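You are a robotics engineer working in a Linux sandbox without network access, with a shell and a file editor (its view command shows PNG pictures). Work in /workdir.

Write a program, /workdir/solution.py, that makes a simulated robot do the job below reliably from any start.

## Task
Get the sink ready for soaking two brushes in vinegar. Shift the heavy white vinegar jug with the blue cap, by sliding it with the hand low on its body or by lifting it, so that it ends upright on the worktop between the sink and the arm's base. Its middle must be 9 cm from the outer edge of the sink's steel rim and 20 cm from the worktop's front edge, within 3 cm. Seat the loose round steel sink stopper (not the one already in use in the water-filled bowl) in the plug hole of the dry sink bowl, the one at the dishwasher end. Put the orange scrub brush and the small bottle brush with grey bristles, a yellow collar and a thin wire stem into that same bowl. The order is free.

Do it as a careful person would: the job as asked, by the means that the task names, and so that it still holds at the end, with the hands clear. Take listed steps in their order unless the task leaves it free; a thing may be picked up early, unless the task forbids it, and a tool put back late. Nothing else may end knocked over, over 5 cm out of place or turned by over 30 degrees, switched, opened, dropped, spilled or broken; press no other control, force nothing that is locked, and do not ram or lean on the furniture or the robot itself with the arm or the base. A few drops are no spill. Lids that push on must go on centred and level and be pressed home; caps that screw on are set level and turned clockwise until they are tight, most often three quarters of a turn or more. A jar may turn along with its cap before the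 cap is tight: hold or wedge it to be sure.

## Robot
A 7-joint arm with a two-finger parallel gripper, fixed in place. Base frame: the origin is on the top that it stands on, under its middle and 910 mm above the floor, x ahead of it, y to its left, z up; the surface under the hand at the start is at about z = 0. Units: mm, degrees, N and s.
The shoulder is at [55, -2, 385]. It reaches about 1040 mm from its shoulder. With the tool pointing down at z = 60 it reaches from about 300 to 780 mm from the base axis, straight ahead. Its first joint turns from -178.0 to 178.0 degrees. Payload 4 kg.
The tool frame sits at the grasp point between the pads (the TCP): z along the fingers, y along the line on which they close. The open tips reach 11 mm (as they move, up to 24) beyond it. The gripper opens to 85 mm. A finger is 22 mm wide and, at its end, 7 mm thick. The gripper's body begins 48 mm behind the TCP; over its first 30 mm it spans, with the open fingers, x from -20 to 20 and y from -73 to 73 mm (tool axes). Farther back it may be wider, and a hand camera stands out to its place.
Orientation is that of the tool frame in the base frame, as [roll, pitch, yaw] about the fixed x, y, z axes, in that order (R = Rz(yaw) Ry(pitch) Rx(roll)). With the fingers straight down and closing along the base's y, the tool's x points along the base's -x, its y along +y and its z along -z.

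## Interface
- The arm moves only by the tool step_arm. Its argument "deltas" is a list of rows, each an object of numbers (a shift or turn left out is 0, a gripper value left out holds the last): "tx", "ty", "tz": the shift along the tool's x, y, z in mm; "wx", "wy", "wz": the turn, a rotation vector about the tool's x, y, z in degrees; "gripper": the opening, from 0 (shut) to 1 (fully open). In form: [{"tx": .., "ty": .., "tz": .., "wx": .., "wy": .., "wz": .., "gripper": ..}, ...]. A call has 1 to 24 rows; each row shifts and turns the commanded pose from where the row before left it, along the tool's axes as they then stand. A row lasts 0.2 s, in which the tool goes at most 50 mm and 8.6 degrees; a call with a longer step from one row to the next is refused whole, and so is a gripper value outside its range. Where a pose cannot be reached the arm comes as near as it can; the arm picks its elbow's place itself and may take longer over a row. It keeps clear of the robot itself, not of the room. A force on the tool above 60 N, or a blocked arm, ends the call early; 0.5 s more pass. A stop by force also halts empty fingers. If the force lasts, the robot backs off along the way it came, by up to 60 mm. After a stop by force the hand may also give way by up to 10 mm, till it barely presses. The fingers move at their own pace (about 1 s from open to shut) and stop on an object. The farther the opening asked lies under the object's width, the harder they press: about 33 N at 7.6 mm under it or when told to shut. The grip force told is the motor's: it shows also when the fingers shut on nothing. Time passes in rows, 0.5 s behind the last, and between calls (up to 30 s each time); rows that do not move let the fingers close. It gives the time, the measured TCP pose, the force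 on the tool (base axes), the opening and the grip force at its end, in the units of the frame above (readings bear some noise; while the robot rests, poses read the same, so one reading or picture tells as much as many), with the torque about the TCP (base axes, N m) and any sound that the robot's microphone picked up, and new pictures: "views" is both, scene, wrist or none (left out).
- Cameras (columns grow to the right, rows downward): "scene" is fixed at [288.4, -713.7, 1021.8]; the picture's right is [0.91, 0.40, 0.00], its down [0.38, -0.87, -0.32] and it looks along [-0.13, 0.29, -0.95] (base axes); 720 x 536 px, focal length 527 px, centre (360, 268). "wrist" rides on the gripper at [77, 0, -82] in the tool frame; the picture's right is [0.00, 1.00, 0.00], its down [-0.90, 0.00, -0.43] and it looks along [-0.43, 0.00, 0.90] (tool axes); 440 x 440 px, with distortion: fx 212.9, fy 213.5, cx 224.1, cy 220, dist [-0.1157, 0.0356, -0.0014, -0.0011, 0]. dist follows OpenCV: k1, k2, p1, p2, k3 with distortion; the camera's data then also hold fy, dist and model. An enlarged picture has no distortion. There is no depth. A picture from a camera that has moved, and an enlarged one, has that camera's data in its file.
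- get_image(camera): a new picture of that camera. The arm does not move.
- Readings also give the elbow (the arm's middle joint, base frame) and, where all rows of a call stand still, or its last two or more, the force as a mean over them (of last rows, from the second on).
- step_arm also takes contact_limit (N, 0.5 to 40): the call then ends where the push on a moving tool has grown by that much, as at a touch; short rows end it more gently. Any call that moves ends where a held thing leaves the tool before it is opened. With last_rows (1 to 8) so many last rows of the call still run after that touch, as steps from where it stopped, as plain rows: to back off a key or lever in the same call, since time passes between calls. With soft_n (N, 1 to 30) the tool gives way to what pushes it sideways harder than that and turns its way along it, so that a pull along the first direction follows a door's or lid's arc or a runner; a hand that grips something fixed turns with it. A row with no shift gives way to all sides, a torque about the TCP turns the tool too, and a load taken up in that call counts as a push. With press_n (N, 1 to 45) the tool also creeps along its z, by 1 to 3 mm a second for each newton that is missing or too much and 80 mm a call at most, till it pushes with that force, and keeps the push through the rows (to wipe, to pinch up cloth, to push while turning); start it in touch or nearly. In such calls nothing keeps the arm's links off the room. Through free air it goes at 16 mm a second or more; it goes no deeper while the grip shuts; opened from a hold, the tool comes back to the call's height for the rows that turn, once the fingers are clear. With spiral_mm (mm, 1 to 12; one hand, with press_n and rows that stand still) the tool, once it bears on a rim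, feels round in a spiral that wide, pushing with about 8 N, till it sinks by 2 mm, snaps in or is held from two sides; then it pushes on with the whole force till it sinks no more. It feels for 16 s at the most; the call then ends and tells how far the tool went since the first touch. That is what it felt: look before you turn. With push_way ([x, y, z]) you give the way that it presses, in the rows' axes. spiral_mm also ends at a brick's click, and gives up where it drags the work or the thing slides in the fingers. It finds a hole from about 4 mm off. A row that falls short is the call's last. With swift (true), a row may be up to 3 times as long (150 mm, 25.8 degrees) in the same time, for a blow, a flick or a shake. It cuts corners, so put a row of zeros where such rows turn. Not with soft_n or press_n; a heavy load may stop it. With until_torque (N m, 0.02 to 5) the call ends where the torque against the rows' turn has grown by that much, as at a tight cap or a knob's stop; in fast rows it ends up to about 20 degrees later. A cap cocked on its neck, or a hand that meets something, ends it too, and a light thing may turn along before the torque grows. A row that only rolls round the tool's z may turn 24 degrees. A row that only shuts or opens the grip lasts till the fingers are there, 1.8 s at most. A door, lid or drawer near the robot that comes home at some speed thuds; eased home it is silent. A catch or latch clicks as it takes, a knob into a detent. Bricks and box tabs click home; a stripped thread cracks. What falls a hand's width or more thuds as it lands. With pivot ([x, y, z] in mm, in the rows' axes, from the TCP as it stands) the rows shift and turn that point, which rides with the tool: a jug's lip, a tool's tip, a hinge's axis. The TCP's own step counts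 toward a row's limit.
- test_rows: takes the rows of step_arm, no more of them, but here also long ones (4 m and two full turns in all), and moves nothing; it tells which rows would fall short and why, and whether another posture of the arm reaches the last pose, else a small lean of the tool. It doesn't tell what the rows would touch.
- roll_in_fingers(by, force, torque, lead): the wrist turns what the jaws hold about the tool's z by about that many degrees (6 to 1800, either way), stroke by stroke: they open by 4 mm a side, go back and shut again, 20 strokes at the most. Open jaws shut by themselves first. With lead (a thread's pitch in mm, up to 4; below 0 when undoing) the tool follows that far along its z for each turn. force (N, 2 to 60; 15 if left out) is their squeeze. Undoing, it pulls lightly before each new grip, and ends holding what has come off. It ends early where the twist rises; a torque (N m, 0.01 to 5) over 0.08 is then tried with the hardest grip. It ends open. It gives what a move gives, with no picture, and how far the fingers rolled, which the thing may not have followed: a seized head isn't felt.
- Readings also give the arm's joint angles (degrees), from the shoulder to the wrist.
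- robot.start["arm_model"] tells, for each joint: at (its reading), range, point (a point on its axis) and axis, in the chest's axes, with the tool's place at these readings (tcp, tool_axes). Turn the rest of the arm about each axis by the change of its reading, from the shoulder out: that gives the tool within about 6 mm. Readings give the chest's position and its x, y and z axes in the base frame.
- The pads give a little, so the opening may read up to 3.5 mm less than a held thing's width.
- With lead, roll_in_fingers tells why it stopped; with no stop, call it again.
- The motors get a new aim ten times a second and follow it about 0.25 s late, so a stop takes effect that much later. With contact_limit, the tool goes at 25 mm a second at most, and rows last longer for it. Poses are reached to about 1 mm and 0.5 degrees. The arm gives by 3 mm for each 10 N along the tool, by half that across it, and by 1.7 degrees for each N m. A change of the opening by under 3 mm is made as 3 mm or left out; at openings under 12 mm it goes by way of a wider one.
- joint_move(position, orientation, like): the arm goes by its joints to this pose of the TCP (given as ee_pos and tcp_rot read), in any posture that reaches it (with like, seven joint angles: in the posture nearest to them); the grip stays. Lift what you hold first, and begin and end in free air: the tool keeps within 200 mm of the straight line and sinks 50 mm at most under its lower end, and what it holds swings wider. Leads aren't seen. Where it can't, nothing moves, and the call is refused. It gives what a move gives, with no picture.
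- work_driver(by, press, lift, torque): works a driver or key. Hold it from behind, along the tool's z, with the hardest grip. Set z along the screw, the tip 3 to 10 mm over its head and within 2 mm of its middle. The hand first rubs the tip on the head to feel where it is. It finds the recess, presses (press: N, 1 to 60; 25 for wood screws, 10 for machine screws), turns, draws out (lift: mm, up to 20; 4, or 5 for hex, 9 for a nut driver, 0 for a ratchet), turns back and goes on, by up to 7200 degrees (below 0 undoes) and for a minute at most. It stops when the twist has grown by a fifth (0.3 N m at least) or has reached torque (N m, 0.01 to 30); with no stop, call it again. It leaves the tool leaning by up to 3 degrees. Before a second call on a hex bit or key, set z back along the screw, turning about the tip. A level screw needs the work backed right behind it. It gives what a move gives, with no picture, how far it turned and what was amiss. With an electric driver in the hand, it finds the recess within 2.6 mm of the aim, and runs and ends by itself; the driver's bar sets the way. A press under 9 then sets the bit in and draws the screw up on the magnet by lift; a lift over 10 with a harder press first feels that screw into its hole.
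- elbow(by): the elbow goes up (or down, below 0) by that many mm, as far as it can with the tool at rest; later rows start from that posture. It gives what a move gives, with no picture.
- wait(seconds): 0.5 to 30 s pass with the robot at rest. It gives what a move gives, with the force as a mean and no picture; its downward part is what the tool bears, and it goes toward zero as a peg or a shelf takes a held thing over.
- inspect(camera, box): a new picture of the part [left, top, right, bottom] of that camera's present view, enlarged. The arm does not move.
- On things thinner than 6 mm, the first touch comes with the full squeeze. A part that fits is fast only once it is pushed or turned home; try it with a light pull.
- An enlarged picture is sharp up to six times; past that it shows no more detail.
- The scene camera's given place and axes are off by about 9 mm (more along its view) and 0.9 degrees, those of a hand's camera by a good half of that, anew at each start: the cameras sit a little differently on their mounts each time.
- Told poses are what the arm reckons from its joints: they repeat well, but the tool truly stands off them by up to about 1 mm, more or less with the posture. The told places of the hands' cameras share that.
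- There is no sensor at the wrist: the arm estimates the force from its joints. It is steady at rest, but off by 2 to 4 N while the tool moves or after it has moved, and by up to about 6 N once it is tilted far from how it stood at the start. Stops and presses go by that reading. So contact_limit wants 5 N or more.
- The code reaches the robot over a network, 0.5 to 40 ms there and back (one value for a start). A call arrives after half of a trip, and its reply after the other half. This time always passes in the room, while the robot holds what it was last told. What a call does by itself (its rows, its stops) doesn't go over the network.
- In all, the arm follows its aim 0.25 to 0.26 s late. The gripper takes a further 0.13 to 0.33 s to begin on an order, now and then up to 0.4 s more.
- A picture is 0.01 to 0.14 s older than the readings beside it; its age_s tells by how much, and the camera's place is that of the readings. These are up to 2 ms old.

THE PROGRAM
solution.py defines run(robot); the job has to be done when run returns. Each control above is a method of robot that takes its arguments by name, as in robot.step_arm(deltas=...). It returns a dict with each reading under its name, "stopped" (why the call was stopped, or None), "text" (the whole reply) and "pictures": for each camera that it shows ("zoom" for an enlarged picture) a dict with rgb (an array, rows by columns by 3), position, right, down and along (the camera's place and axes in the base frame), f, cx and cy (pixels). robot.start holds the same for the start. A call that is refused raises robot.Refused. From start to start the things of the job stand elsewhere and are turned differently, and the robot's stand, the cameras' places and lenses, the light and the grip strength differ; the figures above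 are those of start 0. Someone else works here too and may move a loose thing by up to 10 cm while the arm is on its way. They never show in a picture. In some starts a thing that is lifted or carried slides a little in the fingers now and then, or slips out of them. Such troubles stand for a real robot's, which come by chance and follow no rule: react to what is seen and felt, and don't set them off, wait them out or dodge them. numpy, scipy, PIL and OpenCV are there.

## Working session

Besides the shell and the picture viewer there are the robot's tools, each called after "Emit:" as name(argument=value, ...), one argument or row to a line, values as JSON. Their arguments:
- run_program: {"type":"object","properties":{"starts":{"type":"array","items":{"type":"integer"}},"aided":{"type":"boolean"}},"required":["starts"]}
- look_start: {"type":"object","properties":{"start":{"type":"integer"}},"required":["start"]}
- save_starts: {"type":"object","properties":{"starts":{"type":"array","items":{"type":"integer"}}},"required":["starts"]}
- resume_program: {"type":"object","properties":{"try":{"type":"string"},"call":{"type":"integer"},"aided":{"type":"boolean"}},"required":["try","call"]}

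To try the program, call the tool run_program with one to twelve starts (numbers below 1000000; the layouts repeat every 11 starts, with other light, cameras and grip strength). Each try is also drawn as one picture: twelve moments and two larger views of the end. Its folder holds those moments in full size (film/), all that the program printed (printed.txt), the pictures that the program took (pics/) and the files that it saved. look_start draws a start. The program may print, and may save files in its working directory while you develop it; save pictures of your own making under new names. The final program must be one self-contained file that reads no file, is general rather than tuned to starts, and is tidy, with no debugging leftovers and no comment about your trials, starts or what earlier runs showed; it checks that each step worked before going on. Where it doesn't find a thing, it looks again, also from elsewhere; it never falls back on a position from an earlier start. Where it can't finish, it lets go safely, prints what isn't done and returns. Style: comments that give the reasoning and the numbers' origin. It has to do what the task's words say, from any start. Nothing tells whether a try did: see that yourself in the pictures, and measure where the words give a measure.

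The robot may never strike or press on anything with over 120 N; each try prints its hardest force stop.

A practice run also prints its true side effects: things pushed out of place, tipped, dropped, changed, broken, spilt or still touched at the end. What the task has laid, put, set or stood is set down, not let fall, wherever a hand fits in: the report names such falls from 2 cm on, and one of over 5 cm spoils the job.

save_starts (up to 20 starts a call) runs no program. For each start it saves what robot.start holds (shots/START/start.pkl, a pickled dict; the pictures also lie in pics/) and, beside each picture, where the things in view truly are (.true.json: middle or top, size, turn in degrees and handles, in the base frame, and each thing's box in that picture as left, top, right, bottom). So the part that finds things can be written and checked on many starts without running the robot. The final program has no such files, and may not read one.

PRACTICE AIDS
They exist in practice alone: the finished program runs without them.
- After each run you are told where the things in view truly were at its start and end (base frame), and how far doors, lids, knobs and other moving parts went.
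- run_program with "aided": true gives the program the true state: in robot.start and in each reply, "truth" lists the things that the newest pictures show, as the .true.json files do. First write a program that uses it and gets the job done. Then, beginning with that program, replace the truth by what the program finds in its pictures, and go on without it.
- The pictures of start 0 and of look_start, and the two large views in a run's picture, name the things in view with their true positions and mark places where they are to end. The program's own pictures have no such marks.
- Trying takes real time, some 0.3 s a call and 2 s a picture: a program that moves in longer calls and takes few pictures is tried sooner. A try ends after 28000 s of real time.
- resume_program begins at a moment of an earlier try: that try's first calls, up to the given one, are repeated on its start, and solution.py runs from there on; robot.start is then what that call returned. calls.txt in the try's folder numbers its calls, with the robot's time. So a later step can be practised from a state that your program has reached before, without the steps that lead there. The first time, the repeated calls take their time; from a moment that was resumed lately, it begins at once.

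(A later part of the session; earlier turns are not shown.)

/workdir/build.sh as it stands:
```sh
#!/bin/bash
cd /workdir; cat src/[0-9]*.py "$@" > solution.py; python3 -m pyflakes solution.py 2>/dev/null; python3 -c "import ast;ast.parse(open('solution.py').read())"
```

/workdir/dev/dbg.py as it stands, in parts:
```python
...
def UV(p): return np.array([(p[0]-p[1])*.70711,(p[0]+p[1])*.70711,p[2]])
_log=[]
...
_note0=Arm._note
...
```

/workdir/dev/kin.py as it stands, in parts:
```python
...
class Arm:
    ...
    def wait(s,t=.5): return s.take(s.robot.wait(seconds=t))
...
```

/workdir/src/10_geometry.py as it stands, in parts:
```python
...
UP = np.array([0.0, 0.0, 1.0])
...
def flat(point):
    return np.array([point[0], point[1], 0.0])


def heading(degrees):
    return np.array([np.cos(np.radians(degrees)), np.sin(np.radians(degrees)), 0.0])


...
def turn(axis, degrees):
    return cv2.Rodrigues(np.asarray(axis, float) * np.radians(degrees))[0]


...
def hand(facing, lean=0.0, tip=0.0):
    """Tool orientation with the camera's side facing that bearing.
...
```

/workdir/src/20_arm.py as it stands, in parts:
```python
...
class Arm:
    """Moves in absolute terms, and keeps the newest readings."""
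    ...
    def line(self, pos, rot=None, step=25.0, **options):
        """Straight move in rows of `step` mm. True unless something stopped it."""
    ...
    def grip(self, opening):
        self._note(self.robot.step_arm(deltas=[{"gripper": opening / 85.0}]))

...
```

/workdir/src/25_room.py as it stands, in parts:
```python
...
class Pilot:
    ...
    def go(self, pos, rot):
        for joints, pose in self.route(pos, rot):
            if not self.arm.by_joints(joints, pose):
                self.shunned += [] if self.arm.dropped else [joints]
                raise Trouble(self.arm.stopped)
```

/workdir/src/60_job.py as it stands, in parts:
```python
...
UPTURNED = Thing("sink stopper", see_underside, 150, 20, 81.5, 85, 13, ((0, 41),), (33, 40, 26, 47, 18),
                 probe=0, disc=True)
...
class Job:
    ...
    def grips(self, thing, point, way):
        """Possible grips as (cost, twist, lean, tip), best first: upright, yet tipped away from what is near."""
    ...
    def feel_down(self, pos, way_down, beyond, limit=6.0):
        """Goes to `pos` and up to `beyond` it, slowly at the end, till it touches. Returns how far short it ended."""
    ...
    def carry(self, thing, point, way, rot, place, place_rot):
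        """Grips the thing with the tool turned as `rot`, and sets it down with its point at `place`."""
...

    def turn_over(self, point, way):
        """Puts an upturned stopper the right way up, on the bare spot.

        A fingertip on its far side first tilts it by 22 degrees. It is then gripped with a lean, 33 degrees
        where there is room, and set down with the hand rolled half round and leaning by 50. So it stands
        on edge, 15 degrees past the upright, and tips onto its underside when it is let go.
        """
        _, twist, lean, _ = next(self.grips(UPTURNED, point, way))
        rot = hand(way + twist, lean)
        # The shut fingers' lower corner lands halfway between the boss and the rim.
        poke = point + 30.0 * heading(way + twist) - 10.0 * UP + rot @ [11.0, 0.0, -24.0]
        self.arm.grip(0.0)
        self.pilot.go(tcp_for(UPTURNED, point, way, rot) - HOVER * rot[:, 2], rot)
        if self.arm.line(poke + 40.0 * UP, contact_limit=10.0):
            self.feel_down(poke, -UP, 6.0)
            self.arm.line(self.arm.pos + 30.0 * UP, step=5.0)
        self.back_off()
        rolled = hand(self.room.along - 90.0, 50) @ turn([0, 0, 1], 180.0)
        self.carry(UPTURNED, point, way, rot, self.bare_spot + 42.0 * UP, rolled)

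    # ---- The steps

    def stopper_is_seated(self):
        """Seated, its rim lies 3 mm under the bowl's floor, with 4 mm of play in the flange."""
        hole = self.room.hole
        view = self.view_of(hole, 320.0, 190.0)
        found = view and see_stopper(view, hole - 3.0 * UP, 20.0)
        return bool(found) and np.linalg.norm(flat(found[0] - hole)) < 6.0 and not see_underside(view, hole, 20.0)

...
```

```bash
cd /workdir; cat src/40_calib.py src/50_find.py; cat dev/dbg.py dev/res.py dev/mkres.py dev/rep.py
```

```text
def grey(rgb):
    return cv2.cvtColor(rgb, cv2.COLOR_RGB2GRAY).astype(np.float32)


def blur(image, sigma):
    return cv2.GaussianBlur(image, (0, 0), sigma)


def speckle(view, grid):
    """The fine pattern that the view shows on a grid of 1 mm pitch, without the shading."""
    top = grey(view.sample(grid))
    return blur(top, 0.7) - blur(top, 4.0)


def peak_offset(scores, row, column):
    """Sub-cell place (columns, rows) of a maximum, from parabolas through its neighbours."""
    def vertex(before, top, after):
        return 0.5 * (before - after) / min(before - 2 * top + after, -1e-9)
    return np.array([vertex(*scores[row, column - 1:column + 2]), vertex(*scores[row - 1:row + 2, column])])


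def speckle_matches(views, centre, reach):
    """Pixel pairs that show the same 28 mm patch of the worktop, found within `reach` mm."""
    grid, half = level_grid(centre, 200.0, 1.0), 14
    tops = [speckle(view, grid) for view in views]
    border = half + reach
    valid = [ndimage.minimum_filter(view.sees(grid), 2 * border + 1) for view in views]
    spots = range(border, len(grid) - border, 24)
    matches = []
    for a, b in itertools.combinations(range(len(views)), 2):
        pairs = []
        for row, column in itertools.product(spots, spots):
            if not (valid[a][row, column] and valid[b][row, column]):
                continue
            patch = tops[a][row - half:row + half + 1, column - half:column + half + 1]
            field = tops[b][row - border:row + border + 1, column - border:column + border + 1]
            scores = cv2.matchTemplate(field, patch, cv2.TM_CCOEFF_NORMED)
            _, best, _, (x, y) = cv2.minMaxLoc(scores)
            if best < 0.6 or not (0 < x < 2 * reach and 0 < y < 2 * reach):
                continue
            # An edge matches all along itself; speckle matches in one place only.
            rivals = scores.copy()
            rivals[max(y - 3, 0):y + 4, max(x - 3, 0):x + 4] = -1
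            if rivals.max() < best - 0.25:
                shift = np.r_[peak_offset(scores, y, x) + [x - reach, y - reach], 0.0]
                pairs.append([views[a].pixel(grid[row, column]), views[b].pixel(grid[row, column] + shift)])
        if pairs:
            matches.append((views[a], views[b], np.array(pairs)))
    return matches


def fit_mount(views, centre):
    """The camera's true seat on the hand: the one under which all views agree about the worktop."""
    def disagreement(mount):
        for view in views:
            view.remount(mount)
        gaps = [a.at_height(pairs[:, 0], 0.0) - b.at_height(pairs[:, 1], 0.0) for a, b, pairs in matches]
        return np.concatenate(gaps)[:, :2].ravel()

    mount = np.zeros(6)
    for reach in (26, 8):  # told poses are some 5 mm and 0.5 degrees off, in two views at once
        matches = speckle_matches(views, centre, reach)
        if sum(len(pairs) for _, _, pairs in matches) < 60:
            return None
        mount = least_squares(disagreement, mount, loss="soft_l1", f_scale=0.3).x
        error = np.median(np.abs(disagreement(mount)))
    return mount if error < 1.0 else None


class Plan:
    """A picture redrawn as seen from straight above, true to scale at the height of `centre`."""

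    def __init__(self, view, centre, half):
        self.pitch = float(np.clip(np.linalg.norm(centre - view.pos) / view.f, 0.4, 2.0))
        self.grid = level_grid(centre, half, self.pitch)
        self.valid = view.sees(self.grid)
        self.rgb = view.sample(self.grid)

    def point(self, column, row):
        return self.grid[0, 0] + self.pitch * np.array([column, row, 0.0])

    def colours(self):
        """Smoothed red, green and blue; the offset keeps their ratios calm in the dark."""
        return np.moveaxis(blur(self.rgb.astype(np.float32), 0.8) + 8.0, -1, 0)

    def blobs(self, mask, least):
        """The world points of each patch of the mask that covers `least` square mm."""
        count, labels, stats, _ = cv2.connectedComponentsWithStats((mask & self.valid).astype(np.uint8))
        return [self.grid[labels == k] for k in range(1, count)
                if stats[k, cv2.CC_STAT_AREA] * self.pitch ** 2 >= least]


def long_axis(points):
    """Middle of a patch, its long direction, and each point's place along and across that."""
    middle = points.mean(axis=0)
    axis = np.r_[np.linalg.eigh(np.cov((points - middle)[:, :2].T))[1][:, 1], 0.0]
    return middle, axis, (points - middle) @ axis, (points - middle) @ np.cross(UP, axis)


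def fan(view, image, centre, ways, along, across):
    """The image on a strip (along x across, mm) for each bearing out from `centre`."""
    return np.array([view.sample(centre + np.asarray(along)[:, None, None] * heading(way)
                                 + np.asarray(across)[None, :, None] * heading(way + 90), image)
                     for way in ways])


def edge_slopes(plan):
    """Each point's change of brightness as a complex number, 0 outside the picture."""
    image = blur(np.log(grey(plan.rgb) + 20.0), 1.0)
    slope = cv2.Sobel(image, cv2.CV_32F, 1, 0) + 1j * cv2.Sobel(image, cv2.CV_32F, 0, 1)
    return slope * ndimage.binary_erosion(plan.valid, iterations=4)


def find_rings(view, near, reach, bands, least):
    """Centres, best first, of bands (inner, outer, sign) of round (+1) or spoke-like (-1) edges.

    Only the edges' directions count, since steel is as bright or as dark as what it mirrors.
    A perfect pattern scores 1 and clutter about 0; centres that score under `least` are left out.
    """
    outer = max(band[1] for band in bands)
    plan = Plan(view, near, reach + outer)
    slope = edge_slopes(plan)
    edges = slope ** 2 / (np.abs(slope) ** 2 + 0.1 ** 2)
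    steps = np.arange(-int(outer / plan.pitch), int(outer / plan.pitch) + 1) * plan.pitch
    spoke = steps[None, :] + 1j * steps[:, None]
    scores = np.ones(slope.shape)
    for inner, outer, sign in bands:
        band = (np.abs(spoke) >= inner) & (np.abs(spoke) <= outer)
        wanted = sign * band * np.exp(2j * np.angle(spoke)) / band.sum()
        agreement = sum(cv2.filter2D(part(edges), -1, part(wanted), borderType=cv2.BORDER_CONSTANT)
                        for part in (np.real, np.imag))
        seen = cv2.filter2D(plan.valid.astype(np.float32), -1, band / band.sum(), borderType=cv2.BORDER_CONSTANT)
        scores = np.minimum(scores, agreement / np.maximum(seen, 0.7))
    scores[np.abs(plan.grid - near).max(axis=-1) > reach] = -1.0
    while scores.max() > least:
        centre = plan.point(*cv2.minMaxLoc(scores)[3])
        scores[np.linalg.norm(plan.grid - centre, axis=-1) < outer] = -1.0
        yield centre


def centre_rings(view, centre, inner, outer):
    """Refines a centre: the normals of round edges all pass through the true one."""
    plan = Plan(view, centre, outer + 15.0)
    slope = edge_slopes(plan).ravel()
    points, strength = plan.grid.reshape(-1, 3)[:, :2], np.abs(slope)
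    tangents = np.column_stack([-slope.imag, slope.real]) / (strength[:, None] + 1e-6)
    for tolerance in np.geomspace(10.0, 2.0, 12):
        radius = np.linalg.norm(points - centre[:2], axis=1)
        miss = np.sum(tangents * (points - centre[:2]), axis=1)
        weight = (radius > inner) * (radius < outer) * np.minimum(strength, 1.0) / (1 + (miss / tolerance) ** 2) ** 2
        weighted = tangents.T * weight
        centre = centre + np.r_[np.linalg.lstsq(weighted @ tangents, weighted @ miss, rcond=None)[0], 0.0]
    return centre


# Each finder is given a view, a place to search round (at the height to assume) and how far to
# search. It returns the point to grip or aim at and the thing's bearing, or None.

OPEN_HOLE = [(13, 24, -1), (34, 59, 1)]  # the strainer's spokes within the flange, 114 mm across


def see_flange(view, near, reach):
    """The plug hole's steel flange, whether or not the stopper is in."""
    for centre in find_rings(view, near, reach, [(44, 59, 1)], 0.35):
        return centre_rings(view, centre, 51, 61), 0.0
    return None


def see_open_hole(view, near, reach):
    """The strainer's spokes tell the open hole from the stopped one of the other bowl."""
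    for centre in find_rings(view, near, reach, OPEN_HOLE, 0.25):
        return see_flange(view, centre, 15.0)
    return None


def see_underside(view, near, reach):
    """The stopper's black rubber underside, 76 mm across; as it lies tilted, it shows as an ellipse."""
    plan = Plan(view, near, reach + 60.0)
    image = blur(grey(plan.rgb), 0.8)
    for limit in (35, 50, 65, 80):  # how dark it comes out depends on the exposure
        for points in plan.blobs(image < limit, 2500.0):
            middle, _, along, across = long_axis(points)
            # An even ellipse's half axes are twice its points' spread.
            long, short = 2 * along.std(), 2 * across.std()
            filled = len(points) * plan.pitch ** 2 / (np.pi * long * short)
            if 34 < long < 50 and 22 < short < 42 and filled > 0.985 and np.abs(middle - near).max() < reach:
                return middle, bearing(middle)
    return None


def see_stopper(view, near, reach):
    """The stopper's rolled rim, 62 to 82 mm across, with no spokes inside it; or else its underside."""
    for centre in find_rings(view, near, reach, [(28, 35, 1), (35, 42, 1)], 0.4):
        if next(find_rings(view, centre, 15.0, OPEN_HOLE[:1], 0.15), None) is None:
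            return centre_rings(view, centre, 30, 44), bearing(centre)
    return see_underside(view, near, reach)


def see_scrub_brush(view, near, reach):
    """The thickest part of the orange handle, and the bearing from there to the head."""
    plan = Plan(view, near, reach + 150.0)
    red, green, blue = plan.colours()
    orange = (red > 1.6 * green) & (red > 2.2 * blue) & (red > 60)
    for points in sorted(plan.blobs(orange, 900.0), key=len, reverse=True):
        middle, axis, along, across = long_axis(points)
        # 167 mm long, or 110 where the bristles hide the head.
        if not (95 < np.ptp(along) < 200 and np.ptp(across) < 45):
            continue
        if np.sum(along > along.max() - 55) > np.sum(along < along.min() + 55):
            axis, along = -axis, -along
        from_butt = along - along.min()
        grip = points[np.abs(from_butt - 40.0) < 5].mean(axis=0)
        if np.abs(grip - near).max() < reach:
            return grip, bearing(points[np.abs(from_butt - 75.0) < 5].mean(axis=0)
                                 - points[np.abs(from_butt - 20.0) < 5].mean(axis=0))
    return None


def see_bottle_brush(view, near, reach):
    """The yellow collar, and the bearing from there along the wire stem."""
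    plan = Plan(view, near, reach + 15.0)
    red, green, blue = plan.colours()
    yellow = (green > 1.6 * blue) & (red > green) & (red < 1.55 * green) & (red > 50)
    yellow = cv2.morphologyEx(yellow.astype(np.uint8), cv2.MORPH_CLOSE, np.ones((5, 5), np.uint8)) > 0
    image = np.log(grey(view.rgb) + 20.0)
    best, found = 0.0, None
    for points in plan.blobs(yellow, 25.0):
        collar, axis, along, across = long_axis(points)
        if not (8 < np.ptp(along) < 24 and np.ptp(across) < 11):  # it measures 16 by 6 mm
            continue
        # The stem is a line that differs from both its sides, in line with the collar.
        ways = bearing(axis) + np.r_[-20:20:0.5, 160:200:0.5]
        left, line, right = np.moveaxis(fan(view, image, collar, ways, np.arange(14, 70), [-2.5, 0, 2.5]), -1, 0)
        wire = np.median(np.minimum(np.abs(line - left), np.abs(line - right)), axis=1)
        # The bristles are the roughest thing in sight and lie at the collar's other end.
        ends = fan(view, image, collar, bearing(axis) + np.array([180, 0]), np.arange(15, 50), np.arange(-10, 11))
        rough = np.median(np.abs(np.diff(ends, axis=1)), axis=(1, 2))
        end = int(np.argmax(rough))
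        half = slice(80 * end, 80 * end + 80)
        score = min(wire[half].max(), rough[end])
        if score > max(best, 0.04):
            best, found = score, (collar, wrap(ways[half][np.argmax(wire[half])]))
    return found


def see_jug(view, near, reach):
    """The top of the blue cap, and the bearing from there to the handle."""
    plan = Plan(view, near, reach + 40.0)
    red, green, blue = plan.colours()
    # The cap is a violet blue; sponges and tiles are greener.
    cap = (blue > 1.5 * green) & (blue > 1.5 * red) & (green < 1.6 * red)
    for points in sorted(plan.blobs(cap, 1000.0), key=len, reverse=True):
        _, _, along, across = long_axis(points)
        filled = len(points) * plan.pitch ** 2 / (np.ptp(along) * np.ptp(across))
        if not (38 < np.ptp(across) < 56 and np.ptp(along) < 70 and filled > 0.68):  # 46 mm across
            continue
        # The cap's side shows toward the camera only, so its far edge is the top's.
        middle = points.mean(axis=0)
        away = unit(flat(middle - view.pos) + 1e-6)
        top = middle + away * (np.max((points - middle) @ away) - np.ptp(points @ np.cross(UP, away)) / 2)
        # The handle, 22 mm thick and 50 mm lower, is a white bar with darker worktop on both sides.
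        ways = np.arange(0, 360, 4)
        strips = fan(view, view.rgb[..., 2].astype(np.float32), top - 50 * UP, ways,
                     np.arange(50, 66, 2), [-24, -20, -4, 0, 4, 20, 24]).mean(axis=1)
        bar = strips[:, 2:5].mean(axis=1) - np.maximum(strips[:, :2].mean(axis=1), strips[:, 5:].mean(axis=1))
        return top, wrap(float(ways[np.argmax(bar)]))
    return None


def crossing(sights):
    """The point nearest to all lines of sight, each given as (camera position, point on the line)."""
    normals = [np.eye(3) - np.outer(unit(point - camera), unit(point - camera)) for camera, point in sights]
    return np.linalg.solve(sum(normals), sum(n @ camera for n, (camera, _) in zip(normals, sights)))


def edge_bearing(view, centre):
    """Bearing, to within a quarter turn, of the straight level edges that a kitchen is full of."""
    image = blur(np.log(grey(view.rgb) + 20.0), 0.8)

    def straightness(way):
        grid = level_grid(centre, 330.0, 2.0, way)
        top, seen = view.sample(grid, image), view.sees(grid)
        rows = np.diff(top, axis=0) * (seen[1:] & seen[:-1])
        columns = np.diff(top, axis=1) * (seen[:, 1:] & seen[:, :-1])
        return np.sum(rows.sum(axis=1) ** 2) + np.sum(columns.sum(axis=0) ** 2)

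    rough = max(np.arange(0.0, 90.0, 1.5), key=straightness)
    return max(rough + np.arange(-1.5, 1.6, 0.25), key=straightness)


def worktop_end(views, start, way):
    """The point where the bare worktop ends, going from `start` on that bearing, or None.

    Its speckle looks the same in any two views; steel, and the floor far below, do not.
    """
    grid = level_grid(start, 260.0, 1.0, way)[200:321, 220:]
    tops = [ndimage.gaussian_filter1d(top, 0.8, axis=0) - ndimage.gaussian_filter1d(top, 4.0, axis=0)
            for top in (grey(view.sample(grid)) for view in views)]
    seen = [ndimage.binary_erosion(view.sees(grid), iterations=8, border_value=1) for view in views]
    both, power = np.zeros((2, grid.shape[1]))
    for a, b in itertools.combinations(range(len(views)), 2):
        shared = seen[a] & seen[b]
        both += np.sum(shared * tops[a] * tops[b], axis=0)
        power += np.sum(shared * (tops[a] ** 2 + tops[b] ** 2) / 2, axis=0)
    alike = both / np.maximum(power, 1e-6)
    level = np.median(alike[:80])
    end = int(np.argmax(np.cumsum(alike - level / 2)))
    in_view = end + 12 < len(power) and power[end + 12] > 0
    return grid[60, end] if level > 0.4 and in_view else None


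def has_room_for_jug(views, start, end):
    """Whether two views show only speckle within 100 mm of the way, as far as the jug at `start` lets it be seen."""
    grid = level_grid(end, 200.0, 1.0)
    a, b = (speckle(view, grid) for view in views)
    alike = blur(a * b, 8.0) / (blur((a * a + b * b) / 2, 8.0) + 1e-6)
    apart = np.linalg.norm(grid[..., None, :] - np.linspace(start, end, 6), axis=-1)
    return np.mean(alike[(apart.min(axis=-1) < 100.0) & (apart[..., 0] > 150.0)] < 0.3) < 0.02




# ---- development tracing
import time as _time
np.set_printoptions(suppress=True,precision=1,linewidth=200)
def K(u,v,z=0): return np.array([(u+v)*.70711,(v-u)*.70711,z])
def UV(p): return np.array([(p[0]-p[1])*.70711,(p[0]+p[1])*.70711,p[2]])
_log=[]
def _fmt(x):
    if isinstance(x,Thing): return x.name
    if isinstance(x,np.ndarray) and x.shape==(3,): return str(UV(x))
    if isinstance(x,np.ndarray) and x.shape==(3,3):
        f=bearing(np.cross(x[:,1],-UP)); t=np.degrees(np.arcsin(-x[2,1])); l=turn_between(hand(f,0,t),x)[1]; return f'hand({f:.0f},{l:.0f},{t:.0f})'
    if isinstance(x,tuple): return '('+', '.join(map(_fmt,x))+')'
    if isinstance(x,list): return f'[{len(x)}]'
    if isinstance(x,float): return f'{x:.1f}'
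    if isinstance(x,Room): return f'Room {UV(x.hole)} {x.along:.1f}'
    return '.' if isinstance(x,View) else str(x)
def _trace(cls,name,extra=lambda s:''):
    f=getattr(cls,name)
    def g(self,*a,**k):
        t=_time.process_time()
        try: r=f(self,*a,**k)
        except Trouble as e:
            _log.append(f'{name}{_fmt(a[:1])} !! {e} {extra(self)}'); raise
        _log.append(f'{name}{_fmt(a[:1])} -> {_fmt(r)} {extra(self)} cpu{_time.process_time()-t:.0f}'); return r
    setattr(cls,name,g)
for _n in ('find_sink','search','take_aim','plan','put_back','put_jug_aside','turn_over'): _trace(Job,_n)
_trace(Job,'survey',lambda s:f'goal {_fmt(s.jug_goal)} hole {_fmt(s.room and s.room.hole)} mount {s.eye.mount}')
_trace(Job,'feel_down',lambda s:f'F{UV(s.arm.force)} w{s.arm.opening} el{UV(s.arm.chain.forward(s.arm.joints)[2][3]).round()}')
_g=Arm.grip
def _grip(self,w):
    _g(self,w)
    if w==0: _log.append(f'  shut w{self.opening} at {UV(self.pos)}')
Arm.grip=_grip
_note0=Arm._note
def _note(self,reply):
    _note0(self,reply)
    if self.stopped and 'as much as was asked' not in self.stopped: _log.append(f'  STOP t{reply["clock"]} {UV(self.pos)} w{self.opening} q{self.joints.round()} {self.stopped[:60]}')
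    for k in reply:
        if 'sound' in k and reply[k]: _log.append(f'  SOUND t{reply["clock"]} {UV(self.pos)} {reply[k]}')
Arm._note=_note
_bj=Arm.by_joints
def _by_joints(self,goal,pose=None):
    r=_bj(self,goal,pose)
    if r and np.abs(self.joints-goal).max()>15: _log.append(f'  POSTURE {goal} got {self.joints}')
    return r
Arm.by_joints=_by_joints
_run=run
def run(robot):
    try: _run(robot)
    finally: open('trace.txt','w').write('\n'.join(_log)+'\n')


import re as _re
def run(robot):
    pics={c:robot.get_image(camera=c)["pictures"][c] for c in ("wrist","scene")}
    robot.start["pictures"]=pics
    job=Job(robot)
    job.room=room=Room(K(*HOLE),-45.0); job.pilot=Pilot(job.arm,room); job.eye.mount=np.array(MOUNT)
    job.jug_goal=K(*GOAL); job.bare_spot=job.jug_goal+np.array([35.0,60.0,0.0])@room.axes
    job.note(JUG,K(*CAP)); job.note(STOPPER,job.arm.pos)
    try:
        undone=[t.name for t in THINGS if not job.finish(t)]
        print(undone)
    finally: open('trace.txt','w').write('\n'.join(_log)+'\n')
import re,sys
tr=open(f'/workdir/runs/{sys.argv[1]}/trace.txt').read()
g=re.search(r'goal \[(.*?)\] hole \[(.*?)\] mount \[(.*?)\]',tr); c=re.search(r'search\(vinegar jug\) -> \(\[(.*?)\]',tr)
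f=lambda s:tuple(map(float,s.split()))
open('/workdir/dev/preset.py','w').write(f'\nGOAL={f(g[1])};HOLE={f(g[2])};MOUNT={f(g[3])};CAP={f(c[1])}\nTHINGS=({sys.argv[2]},)\n')
import sys,glob,os,re
n=int(sys.argv[1]) if len(sys.argv)>1 else 1
last=sorted(glob.glob('/workdir/runs/*/'))[-1].split('/')[-2][:3]
for d in sorted(glob.glob(f'/workdir/runs/{last}_*/')):
    L=open(d+'trace.txt').read().splitlines()
    out=[l for l in L if l.startswith('survey') or '!!' in l or 'STOP' in l or 'SOUND' in l or 'put_back' in l]
    fd=[re.search(r'-> (\S+)',l).group(1) for l in L if l.startswith('feel_down') and '->' in l]
    w=[l.split()[1] for l in L if 'shut' in l]
    print(d.split('/')[-2],'searches',sum(l.startswith('search') for l in L),'short',' '.join(fd),' '.join(w))
    for l in out: print('   ',l[:170].replace('survey() -> None ',''))
```

```bash
cd /workdir; cat runs/034_start32/trace.txt | cut -c1-220 | tail -130
```

```text
search(sink stopper) -> ([ 814.9 -249.1 -145. ], -62.5)  cpu2
search(vinegar jug) -> ([334.2 -97.2 317. ], -144.0)  cpu0
take_aim(vinegar jug) -> ([334.6 -96.9 317. ], -144.0)  cpu0
feel_down([334.6 -96.9 314.2]) -> -0.1 F[-0.8 -0.4  1. ] w70.1 el[ 97.  11. 801.] cpu0
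  shut w46.1 at [335.2 -97.  314.6]
feel_down([ 236.4 -249.8  314.6]) -> 0.6 F[ 0.  -0.4 -6.6] w46.1 el[102. -23. 796.] cpu0
put_jug_aside(sink stopper) -> None  cpu6
search(sink stopper) -> ([ 815.7 -250.2 -145. ], -62.3)  cpu0
  shut w0.0 at [ 676.3 -205.6  153.2]
feel_down([ 837.8 -264.2 -122.9]) -> -1.4 F[-0.8  0.5  6.2] w0.0 el[ 417. -104.  262.] cpu0
  STOP t210.0 [ 809.3 -247.7  -48.1] w0.0 q[-70.  87. -21.  45.  63.  25. -56.] stopped in row 4: the force on the tool passed its limit at 
take_aim(sink stopper) -> ([ 807.1 -243.3 -139. ], -61.8)  cpu11
feel_down([ 777.9 -224.9 -139.8]) -> 0.2 F[-1.1 -0.3  1.6] w85.1 el[ 436. -104.  361.] cpu0
  shut w82.4 at [ 807.1 -243.2 -139.5]
  POSTURE [-35.2  62.5   0.   90.3  61.5  59.2  31.6] got [ -0.1  83.3  67.2  91.6 151.2 -42.3 -79.8]
  POSTURE [-11.8  60.5   0.   85.5  42.2  72.6  29.3] got [ 24.8  91.9  85.   86.8 138.1 -73.7 -83.1]
feel_down([494.7  -4.   41.9]) -> -12.1 F[-0.8  1.4  0.7] w82.4 el[241. 404. 302.] cpu0
turn_over([ 815.7 -250.2 -139. ]) -> None  cpu17
search(sink stopper) -> ([496.3  -3.3  14. ], -45.4)  cpu1
plan(sink stopper) -> (hand(-30,18,-0), [ 751.3 -165.9 -162. ], hand(-60,18,-0))  cpu0
take_aim(sink stopper) -> ([495.7  -3.7  14. ], -45.4)  cpu1
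feel_down([492.5  -4.6  39.2]) -> -0.4 F[-0.1 -1.   2.8] w27.5 el[ 343. -126.  627.] cpu0
  shut w16.3 at [492.9  -4.4  39.7]
feel_down([ 748.5 -165.1 -136.3]) -> 5.5 F[-0.2 -0.1  2.9] w16.0 el[445. -81. 388.] cpu0
search(sink stopper) -> ([ 749.  -164.4 -161. ], -57.7)  cpu1
plan(sink stopper) -> (hand(-58,18,-0), [ 751.3 -165.9 -162. ], hand(-58,18,-0))  cpu0
take_aim(sink stopper) -> ([ 749.2 -165.4 -161. ], -57.4)  cpu2
feel_down([ 746.  -164.7 -135.8]) -> -2.4 F[-0.7  0.7  2.9] w28.5 el[443. -87. 382.] cpu0
  shut w16.0 at [ 746.6 -164.4 -136.9]
feel_down([ 748.6 -165.3 -137.9]) -> 0.8 F[ 0.4 -0.6  2.9] w16.0 el[443. -87. 381.] cpu0
```

```bash
cd /workdir; sed -n 60,175p runs/034_start32/calls.txt | cut -c1-260; ls runs/034_start32
```

```text
60 107.8 s joint_move
61 107.8 s inspect
62 110.0 s joint_move
63 111.8 s joint_move
64 111.8 s inspect
65 112.4 s inspect
66 114.4 s joint_move
67 116.1 s joint_move
68 117.7 s joint_move
69 117.8 s inspect
70 123.2 s joint_move
71 123.3 s inspect
72 126.7 s joint_move
73 130.1 s joint_move
74 130.1 s inspect
75 136.7 s step_arm
76 140.2 s joint_move
77 140.3 s inspect
78 143.3 s step_arm
79 146.2 s step_arm
80 148.6 s step_arm
81 150.8 s step_arm
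82 152.2 s step_arm
83 160.0 s step_arm
84 160.8 s step_arm
85 163.7 s step_arm
86 165.1 s step_arm
87 166.8 s step_arm
88 169.2 s joint_move
89 171.7 s joint_move
90 171.7 s inspect
91 173.4 s joint_move
92 173.5 s inspect
93 173.9 s inspect
94 176.2 s step_arm
95 184.6 s joint_move
96 188.4 s joint_move
97 191.8 s joint_move
98 194.5 s joint_move
99 197.1 s joint_move
100 202.6 s step_arm
101 203.9 s step_arm
102 206.7 s step_arm
103 208.6 s step_arm
104 210.0 s step_arm
105 212.1 s step_arm
106 218.6 s joint_move
107 218.6 s inspect
108 227.2 s joint_move
109 229.6 s joint_move
110 231.7 s joint_move
111 234.5 s joint_move
112 237.1 s joint_move
113 237.2 s inspect
114 239.9 s step_arm
115 242.9 s step_arm
116 245.0 s step_arm
117 248.0 s step_arm
118 249.6 s step_arm
119 251.8 s step_arm
120 254.8 s joint_move
121 256.9 s joint_move
122 258.8 s joint_move
123 262.0 s step_arm
124 265.4 s step_arm
125 268.5 s joint_move
126 269.7 s step_arm
127 272.3 s step_arm
128 277.5 s step_arm
129 279.0 s step_arm
130 282.2 s step_arm
131 283.1 s step_arm
132 284.9 s step_arm
133 295.8 s joint_move
134 298.4 s joint_move
135 301.3 s joint_move
136 303.9 s joint_move
137 307.5 s joint_move
138 309.4 s joint_move
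139 311.0 s joint_move
140 311.1 s inspect
141 313.5 s joint_move
142 315.3 s joint_move
143 315.3 s inspect
144 315.8 s inspect
145 318.1 s step_arm
146 322.3 s joint_move
147 322.4 s inspect
148 324.3 s joint_move
149 324.4 s inspect
150 327.9 s step_arm
151 330.9 s step_arm
152 333.6 s step_arm
153 334.9 s step_arm
154 337.1 s step_arm
155 339.9 s joint_move
156 342.4 s joint_move
157 346.9 s step_arm
158 348.4 s step_arm
159 351.0 s step_arm
160 368.1 s step_arm
161 369.7 s step_arm
162 371.4 s step_arm
163 373.3 s joint_move
164 373.3 s inspect
165 373.8 s inspect
166 375.0 s step_arm
167 376.9 s joint_move
168 378.5 s joint_move
169 380.1 s joint_move
170 380.1 s inspect
171 382.5 s joint_move
172 384.1 s joint_move
173 385.6 s joint_move
174 387.1 s joint_move
175 387.1 s inspect
calls.txt
film
film.png
pics
printed.txt
solution.py
trace.txt
```

```bash
cd /workdir; python3 - <<'E'
import re
p='dev/dbg.py'; s=open(p).read()
s=s.replace("_run=run\n","""_init=Arm.__init__
def _arm_init(self,robot):
    class R:
        def __getattr__(s,n):
            f=getattr(robot,n)
            if n=='joint_move':
                def g(**k):
                    try: return f(**k)
                    except robot.Refused as e:
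                        _log.append(f'  REFUSED {UV(np.array(k["position"]))} like {np.array(k["like"]).round()} from {self.joints.round()} {str(e)[:200]}'); raise
                return g
            return f
    _init(self,R())
Arm.__init__=_arm_init
_ph=Arm.press_home
def _press(self):
    a=self.pos; _ph(self); _log.append(f'  press {UV(a)} -> {UV(self.pos)} F{UV(self.force)} w{self.opening} {self.text[:400]!r}')
Arm.press_home=_press
_run=run
""")
s=s.replace("    _note0(self,reply)\n","    _note0(self,reply); self.text=reply.get('text','')\n")
open(p,'w').write(s)
p='src/60_job.py'; s=open(p).read()
old=s[s.index("    def turn_over(self"):s.index("    # ---- The steps")]
new='''    def turn_over(self, point, way):
        """Brings an upturned stopper to the bare spot or, once it is there, puts it the right way up.

        A fingertip on its far side first tilts it by 22 degrees. It is then gripped with a lean of 33
        degrees, and set down with the hand rolled half round and leaning by 50. So it stands on edge,
        15 degrees past the upright, and tips onto its underside when it is let go.
        """
        _, twist, lean, _ = next(self.grips(UPTURNED, point, way))
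        rot = hand(way + twist, lean)
        if np.linalg.norm(flat(point - self.bare_spot)) > 60.0:
            place = self.bare_spot + UPTURNED.height * UP
            return self.carry(UPTURNED, point, way, rot, place, hand(self.room.along, lean))
        # The shut fingers' lower corner lands halfway between the boss and the rim.
        poke = point + 30.0 * heading(way + twist) - 10.0 * UP + rot @ [11.0, 0.0, -24.0]
        self.arm.grip(0.0)
        self.pilot.go(poke + 100.0 * UP, rot)
        self.feel_down(poke, -UP, 6.0)
        self.arm.line(self.arm.pos + 60.0 * UP, step=8.0)
        rolled = hand(self.room.along - 90.0, 50) @ turn([0, 0, 1], 180.0)
        self.carry(UPTURNED, point, way, rot, self.bare_spot + 42.0 * UP, rolled)

'''
s=s.replace(old,new)
open(p,'w').write(s)
E
python3 dev/mkres.py 024_start32 STOPPER; ./build.sh dev/dbg.py dev/preset.py dev/res.py; cat dev/preset.py
```

```text
GOAL=(459.7, -63.5, 0.0);HOLE=(751.3, -165.9, -159.0);MOUNT=(0.2, -0.3, -0.6, -0.2, 4.1, -3.1);CAP=(336.4, -99.5, 317.0)
THINGS=(STOPPER,)
```

Emit:
resume_program(
  try="024_start32",
  call=50,
)

```text
start 32: the program ran to its end; ended at 325 s after 109 calls; force stops 0; side effects: stopper right tipped; picture: runs/035_start32/film.png
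truly, at the start (base frame, mm): cleaning vinegar jug middle [151.0, -314.0, 157.0], turned -146.0 degrees; sink-side worktop top [293.0, -364.0, 0.0], turned 135.0 degrees; sink stopper middle [139.0, -603.0, 14.0], turned 135.0 degrees; right plug hole top [416.0, -650.0, -176.0], turned 135.0 degrees; bottle brush middle [45.0, -542.0, 15.0], turned 126.0 degrees; right sink bowl top [411.0, -672.0, -159.0], turned 135.0 degrees; scrub brush middle [25.0, -584.0, 27.0], turned 135.0 degrees; vinegar jug cap middle [171.0, -305.0, 309.0], turned -146.0 degrees; big plastic cup middle [280.0, -175.0, 142.0], turned 180.0 degrees; big plastic cup middle [280.0, -175.0, 122.0], turned 112.0 degrees; big plastic cup middle [280.0, -175.0, 103.0], turned 135.0 degrees; pull-down spray head middle [401.0, -726.0, 198.0], slid to -0.0 (shut 0.0, open 60.0)
truly, at the end (base frame, mm): cleaning vinegar jug middle [-46.0, -348.0, 157.0], turned -147.0 degrees; sink-side worktop top [293.0, -364.0, 0.0], turned 135.0 degrees; sink stopper middle [399.0, -755.0, -146.0], turned -133.0 degrees; right plug hole top [416.0, -650.0, -176.0], turned 135.0 degrees; bottle brush middle [45.0, -542.0, 15.0], turned 126.0 degrees; right sink bowl top [411.0, -672.0, -159.0], turned 135.0 degrees; scrub brush middle [25.0, -584.0, 27.0], turned 135.0 degrees; pull-down spray head middle [401.0, -726.0, 198.0], slid to -0.0 (shut 0.0, open 60.0); soap dispenser pump middle [134.0, -738.0, 62.0], slid to -0.0 (shut 0.0, open 14.0); spout brush middle [69.0, -731.0, 106.0], turned -47.0 degrees; dish soap cap middle [223.0, -890.0, 156.0], turned 141.0 degrees; pot brush middle [346.0, -613.0, -140.0], turned -123.0 degrees; straw brush middle [33.0, -721.0, 89.0], turned -47.0 degrees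; dish soap bottle middle [223.0, -890.0, 78.0], turned 141.0 degrees; foam sponge middle [114.0, -787.0, 26.0]; crumpled plastic wrap middle [101.0, -476.0, 19.0]
truly, parts that move: pull-down spray head slides from 0 (shut) to 60 (open) mm: -0 at the start, -0 to -0 on the way, -0 at the end; soap dispenser pump slides from 0 (shut) to 14 (open) mm: -0 at the start, -0 to -0 on the way, -0 at the end; spray bottle trigger turns from 0 (shut) to 20 (open) degrees: -0 at the start, -0 to -0 on the way, -0 at the end; tap heat collar turns from 0 (shut) to 60 (open) degrees: 0 at the start, 0 to 0 on the way, 0 at the end; tap lever turns from 0 (shut) to 40 (open) degrees: 0 at the start, 0 to 0 on the way, 0 at the end
The sink stopper: there is no clear way.
The sink stopper: there is no clear way.
The sink stopper: there is no clear way.
The sink stopper: there is no clear way.
The sink stopper: there is no clear way.
The sink stopper: there is no clear way.
The sink stopper: there is no clear way.
The sink stopper: there is no clear way.
['sink stopper']
```

```bash
cd /workdir; cut -c1-250 runs/035_start32/trace.txt | head -50
```

```text
search(sink stopper) -> ([ 814.9 -249.2 -145. ], -62.5)  cpu2
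search(vinegar jug) -> ([334.2 -97.2 317. ], -144.0)  cpu0
take_aim(vinegar jug) -> ([334.4 -96.8 317. ], -144.0)  cpu0
feel_down([334.4 -96.8 314.2]) -> 0.0 F[-0.1 -1.3  1.8] w70.1 el[ 99.  15. 801.] cpu0
  shut w46.1 at [334.3 -96.8 314.4]
feel_down([ 319.5 -121.4  314.4]) -> 18.7 F[-0.1 -0.7 -6.4] w46.1 el[ 84.  18. 803.] cpu0
put_jug_aside(sink stopper) -> None  cpu1
search(sink stopper) -> ([ 815.3 -250.6 -145. ], -62.5)  cpu0
  REFUSED [ 261.6 -130.2  483.6] like [-93.  -9.   0. 101.  -8.  82.  58.] from [-81.  20.  -1.  93.  -7.  51.  34.] it found no way there; nothing moved
search(vinegar jug) -> ([ 325.1 -115.8  317. ], -144.0)  cpu0
take_aim(vinegar jug) -> ([ 326.2 -115.4  317. ], -144.0)  cpu0
feel_down([ 326.2 -115.4  314.2]) -> -0.5 F[-0.8 -0.2  1.7] w70.1 el[ 91.  -4. 800.] cpu0
  shut w45.6 at [ 326.5 -115.4  314. ]
feel_down([ 219.2 -260.2  314. ]) -> -0.1 F[-0.4  1.3  2.3] w45.6 el[ 81. -37. 796.] cpu0
put_jug_aside(sink stopper) -> None  cpu1
search(sink stopper) -> ([ 815.1 -250.3 -145. ], -62.3)  cpu0
take_aim(sink stopper) -> ([ 812.9 -248.8 -139. ], -62.0)  cpu3
feel_down([ 783.8 -230.3 -139.8]) -> 0.3 F[ 0.6 -0.4  1.9] w85.1 el[ 432. -113.  354.] cpu0
  shut w80.8 at [ 812.8 -248.3 -139.9]
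feel_down([ 812.8 -248.3 -139.9]) -> -1.3 F[-0.3 -1.4  2.3] w80.8 el[ 426. -116.  312.] cpu0
put_back([ 812.8 -248.3 -139.9]) -> None  cpu0
turn_over([ 815.1 -250.3 -139. ]) !! there is no clear way 
search(sink stopper) !! there is no clear way 
search(sink stopper) !! there is no clear way 
search(sink stopper) !! there is no clear way 
search(sink stopper) !! there is no clear way 
search(sink stopper) !! there is no clear way 
search(sink stopper) !! there is no clear way 
search(sink stopper) !! there is no clear way 
search(sink stopper) -> ([ 815.9 -252.9 -145. ], -62.3)  cpu0
```

```bash
cd /workdir; tail -32 runs/035_start32/calls.txt; cat dev/t27.py | head -40; ls dev
```

```text
127 232.7 s inspect
128 238.1 s joint_move
129 240.6 s joint_move
130 242.7 s joint_move
131 245.4 s joint_move
132 248.0 s joint_move
133 248.1 s inspect
134 250.7 s step_arm
135 253.6 s step_arm
136 256.0 s step_arm
137 259.1 s step_arm
138 260.7 s step_arm
139 262.9 s step_arm
140 265.6 s step_arm
141 268.6 s joint_move
142 271.0 s joint_move
143 273.4 s joint_move
144 275.7 s joint_move
145 278.1 s joint_move
146 281.6 s step_arm
147 284.6 s step_arm
148 285.8 s step_arm
149 287.7 s step_arm
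150 308.1 s joint_move
151 311.0 s joint_move
152 314.7 s joint_move
153 318.5 s joint_move
154 322.0 s joint_move
155 323.9 s joint_move
156 323.9 s inspect
157 325.4 s joint_move
158 325.4 s inspect
from tools import *
class R: pass
r=R(); r.start=start(3); j=Job(r); j.room=Room(np.array([416,-650,-159.]),-45.); j.pilot=Pilot(j.arm,j.room); j.room.jug=K(337,-110,317); j.bare_spot=K(484,-16,0)
exec(open('dbg.py').read().split('def _trace')[0])
j.carry=lambda *a: print('   carry',_fmt(a[3:]))
for pt in (K(524,-328,14),K(506,-232,14),K(700,-100,-145),K(820,-250,-145),K(432,-167,14),K(460,-120,14),K(400,-220,14),K(484,25,14),K(880,-150,-145),K(660,-280,-145),K(860,-40,-145),K(753.8,-165.5,-161)):
    t=time.time(); print(UV(pt))
    try: j.seat_stopper(pt)
    except Trouble as e: print('  ',e)
    print('   up',[(round(g[0]),)+g[1:] for g in itertools.islice(j.grips(UPTURNED,pt+3*UP,bearing(pt)),2)],round(time.time()-t,1))
for rot in (hand(-135,45),hand(-135,-10),hand(-135,45)@turn([0,0,1],180)):
    print(j.fits(UPTURNED,K(484,-16,17+23*(rot[2,0]<-.5)),-135,rot), j.pilot.posture(K(484,-16,50),rot))
dbg.py
e1.py
e2.py
e3.py
e4.py
e5.py
e6.py
e7.py
flip.py
hdr.py
kin.py
mkres.py
mounts.pkl
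old_arm.py
preset.py
rep.py
res.py
rim.py
slip.py
spi.py
t1.py
t10.py
t11.py
t12.py
t13.py
t14.py
t15.py
t2.py
t20.py
t21.py
t22.py
t23.py
t24.py
t25.py
t26.py
t27.py
t28.py
t29.py
t3.py
t30.py
t31.py
t4.py
t5.py
t6.py
t7.py
t8.py
t9.py
tools.py
unf.py
```

View /workdir/runs/035_start32/film.png

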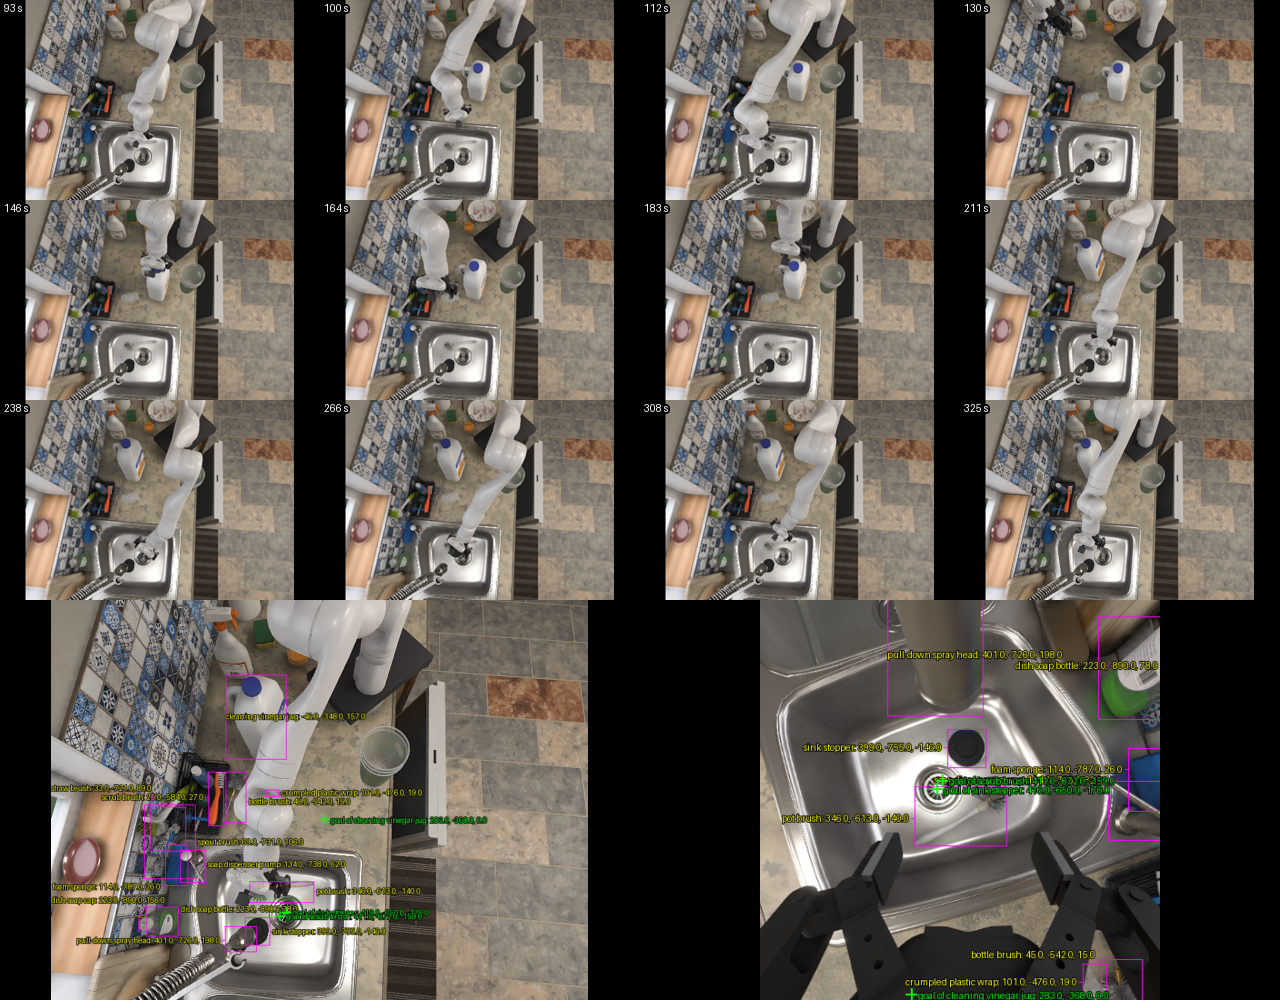

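```bash
cd /workdir; cat > solution.py <<'E'
import pickle
def run(robot):
    r=robot.wait(seconds=0.5)
    print(r['joint angles'], r['ee_pos'], r['tcp_rot'], r['elbow'])
E
cat dev/tools.py
```

```text
import sys,json,glob,pickle,time,numpy as np,cv2
np.set_printoptions(suppress=True,precision=1,linewidth=160)
for _f in sorted(glob.glob('/workdir/src/[0-9]*.py')): exec(compile(open(_f).read(),_f,'exec'))
def K(u,v,z=0): return np.array([(u+v)*.70711,(v-u)*.70711,z])
def UV(p): return np.array([(p[0]-p[1])*.70711,(p[0]+p[1])*.70711,p[2]])
def load(f):
    d=json.load(open(f[:-4]+'.json')); d={k:(np.array(v) if isinstance(v,list) else v) for k,v in d.items()}
    d['rgb']=cv2.imread(f)[...,::-1].copy(); return d
def start(i): return pickle.load(open(f'/workdir/shots/{i}/start.pkl','rb'))
def save(f,rgb): cv2.imwrite('/workdir/pics/'+f,np.ascontiguousarray(rgb[...,::-1]) if rgb.ndim==3 else rgb)
def tile(ims,cols,size=None):
    ims=[np.dstack([i]*3) if i.ndim==2 else i for i in ims]
    if size: ims=[cv2.resize(i,None,fx=size/max(i.shape[:2]),fy=size/max(i.shape[:2]),interpolation=cv2.INTER_AREA) for i in ims]
    h=max(i.shape[0] for i in ims);w=max(i.shape[1] for i in ims)
    m=np.zeros((h*((len(ims)+cols-1)//cols),w*cols,3),np.uint8)
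    for k,i in enumerate(ims): m[(k//cols)*h:(k//cols)*h+i.shape[0],(k%cols)*w:(k%cols)*w+i.shape[1]]=np.clip(i,0,255)
    return m
def zooms(d): return [load(f) for f in sorted(glob.glob(d+'/pics/*zoom.png'))]
```

Emit:
resume_program(
  try="035_start32",
  call=149,
)

```text
start 32: the program ran to its end; ended at 289 s after 1 calls; force stops 0; side effects: stopper right tipped; stopper right was dropped, not set down; picture: runs/036_start32/film.png
truly, at the start (base frame, mm): cleaning vinegar jug middle [151.0, -314.0, 157.0], turned -146.0 degrees; sink-side worktop top [293.0, -364.0, 0.0], turned 135.0 degrees; sink stopper middle [139.0, -603.0, 14.0], turned 135.0 degrees; right plug hole top [416.0, -650.0, -176.0], turned 135.0 degrees; bottle brush middle [45.0, -542.0, 15.0], turned 126.0 degrees; right sink bowl top [411.0, -672.0, -159.0], turned 135.0 degrees; scrub brush middle [25.0, -584.0, 27.0], turned 135.0 degrees; vinegar jug cap middle [171.0, -305.0, 309.0], turned -146.0 degrees; big plastic cup middle [280.0, -175.0, 142.0], turned 180.0 degrees; big plastic cup middle [280.0, -175.0, 122.0], turned 112.0 degrees; big plastic cup middle [280.0, -175.0, 103.0], turned 135.0 degrees; pull-down spray head middle [401.0, -726.0, 198.0], slid to -0.0 (shut 0.0, open 60.0)
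truly, at the end (base frame, mm): cleaning vinegar jug middle [154.0, -319.0, 157.0], turned -146.0 degrees; sink stopper middle [449.0, -731.0, -146.0], turned 138.0 degrees; right plug hole top [416.0, -650.0, -176.0], turned 135.0 degrees; bottle brush middle [45.0, -542.0, 15.0], turned 126.0 degrees; right sink bowl top [411.0, -672.0, -159.0], turned 135.0 degrees; scrub brush middle [25.0, -584.0, 27.0], turned 135.0 degrees; pot brush middle [346.0, -613.0, -140.0], turned -123.0 degrees; pull-down spray head middle [400.0, -726.0, 198.0], slid to -0.0 (shut 0.0, open 60.0); soap dispenser pump middle [134.0, -738.0, 62.0], slid to -0.0 (shut 0.0, open 14.0); dish soap bottle middle [223.0, -890.0, 78.0], turned 141.0 degrees; tap heat collar middle [343.0, -946.0, 80.0], turned to 0.0 degrees (shut 0.0, open 60.0); tap lever middle [342.0, -932.0, 132.0], turned to 0.0 degrees (shut 0.0, open 40.0); foam sponge middle [114.0, -787.0, 26.0]; dish soap cap middle [223.0, -890.0, 156.0], turned 141.0 degrees; spout brush middle [69.0, -731.0, 106.0], turned -47.0 degrees; plastic cleaning pick middle [43.0, -664.0, 20.0], turned 127.0 degrees
truly, parts that move: pull-down spray head slides from 0 (shut) to 60 (open) mm: -0 at the start, -0 to -0 on the way, -0 at the end; soap dispenser pump slides from 0 (shut) to 14 (open) mm: -0 at the start, -0 to -0 on the way, -0 at the end; spray bottle trigger turns from 0 (shut) to 20 (open) degrees: -0 at the start, -0 to -0 on the way, -0 at the end; tap heat collar turns from 0 (shut) to 60 (open) degrees: 0 at the start, 0 to 0 on the way, 0 at the end; tap lever turns from 0 (shut) to 40 (open) degrees: 0 at the start, 0 to 0 on the way, 0 at the end
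[-55.8, 71.0, 9.8, 74.8, 48.3, 2.2, -68.5] [383.9, -673.2, 9.2] [-179.1, -34.6, -77.2] [279.0, -333.0, 521.0]
```

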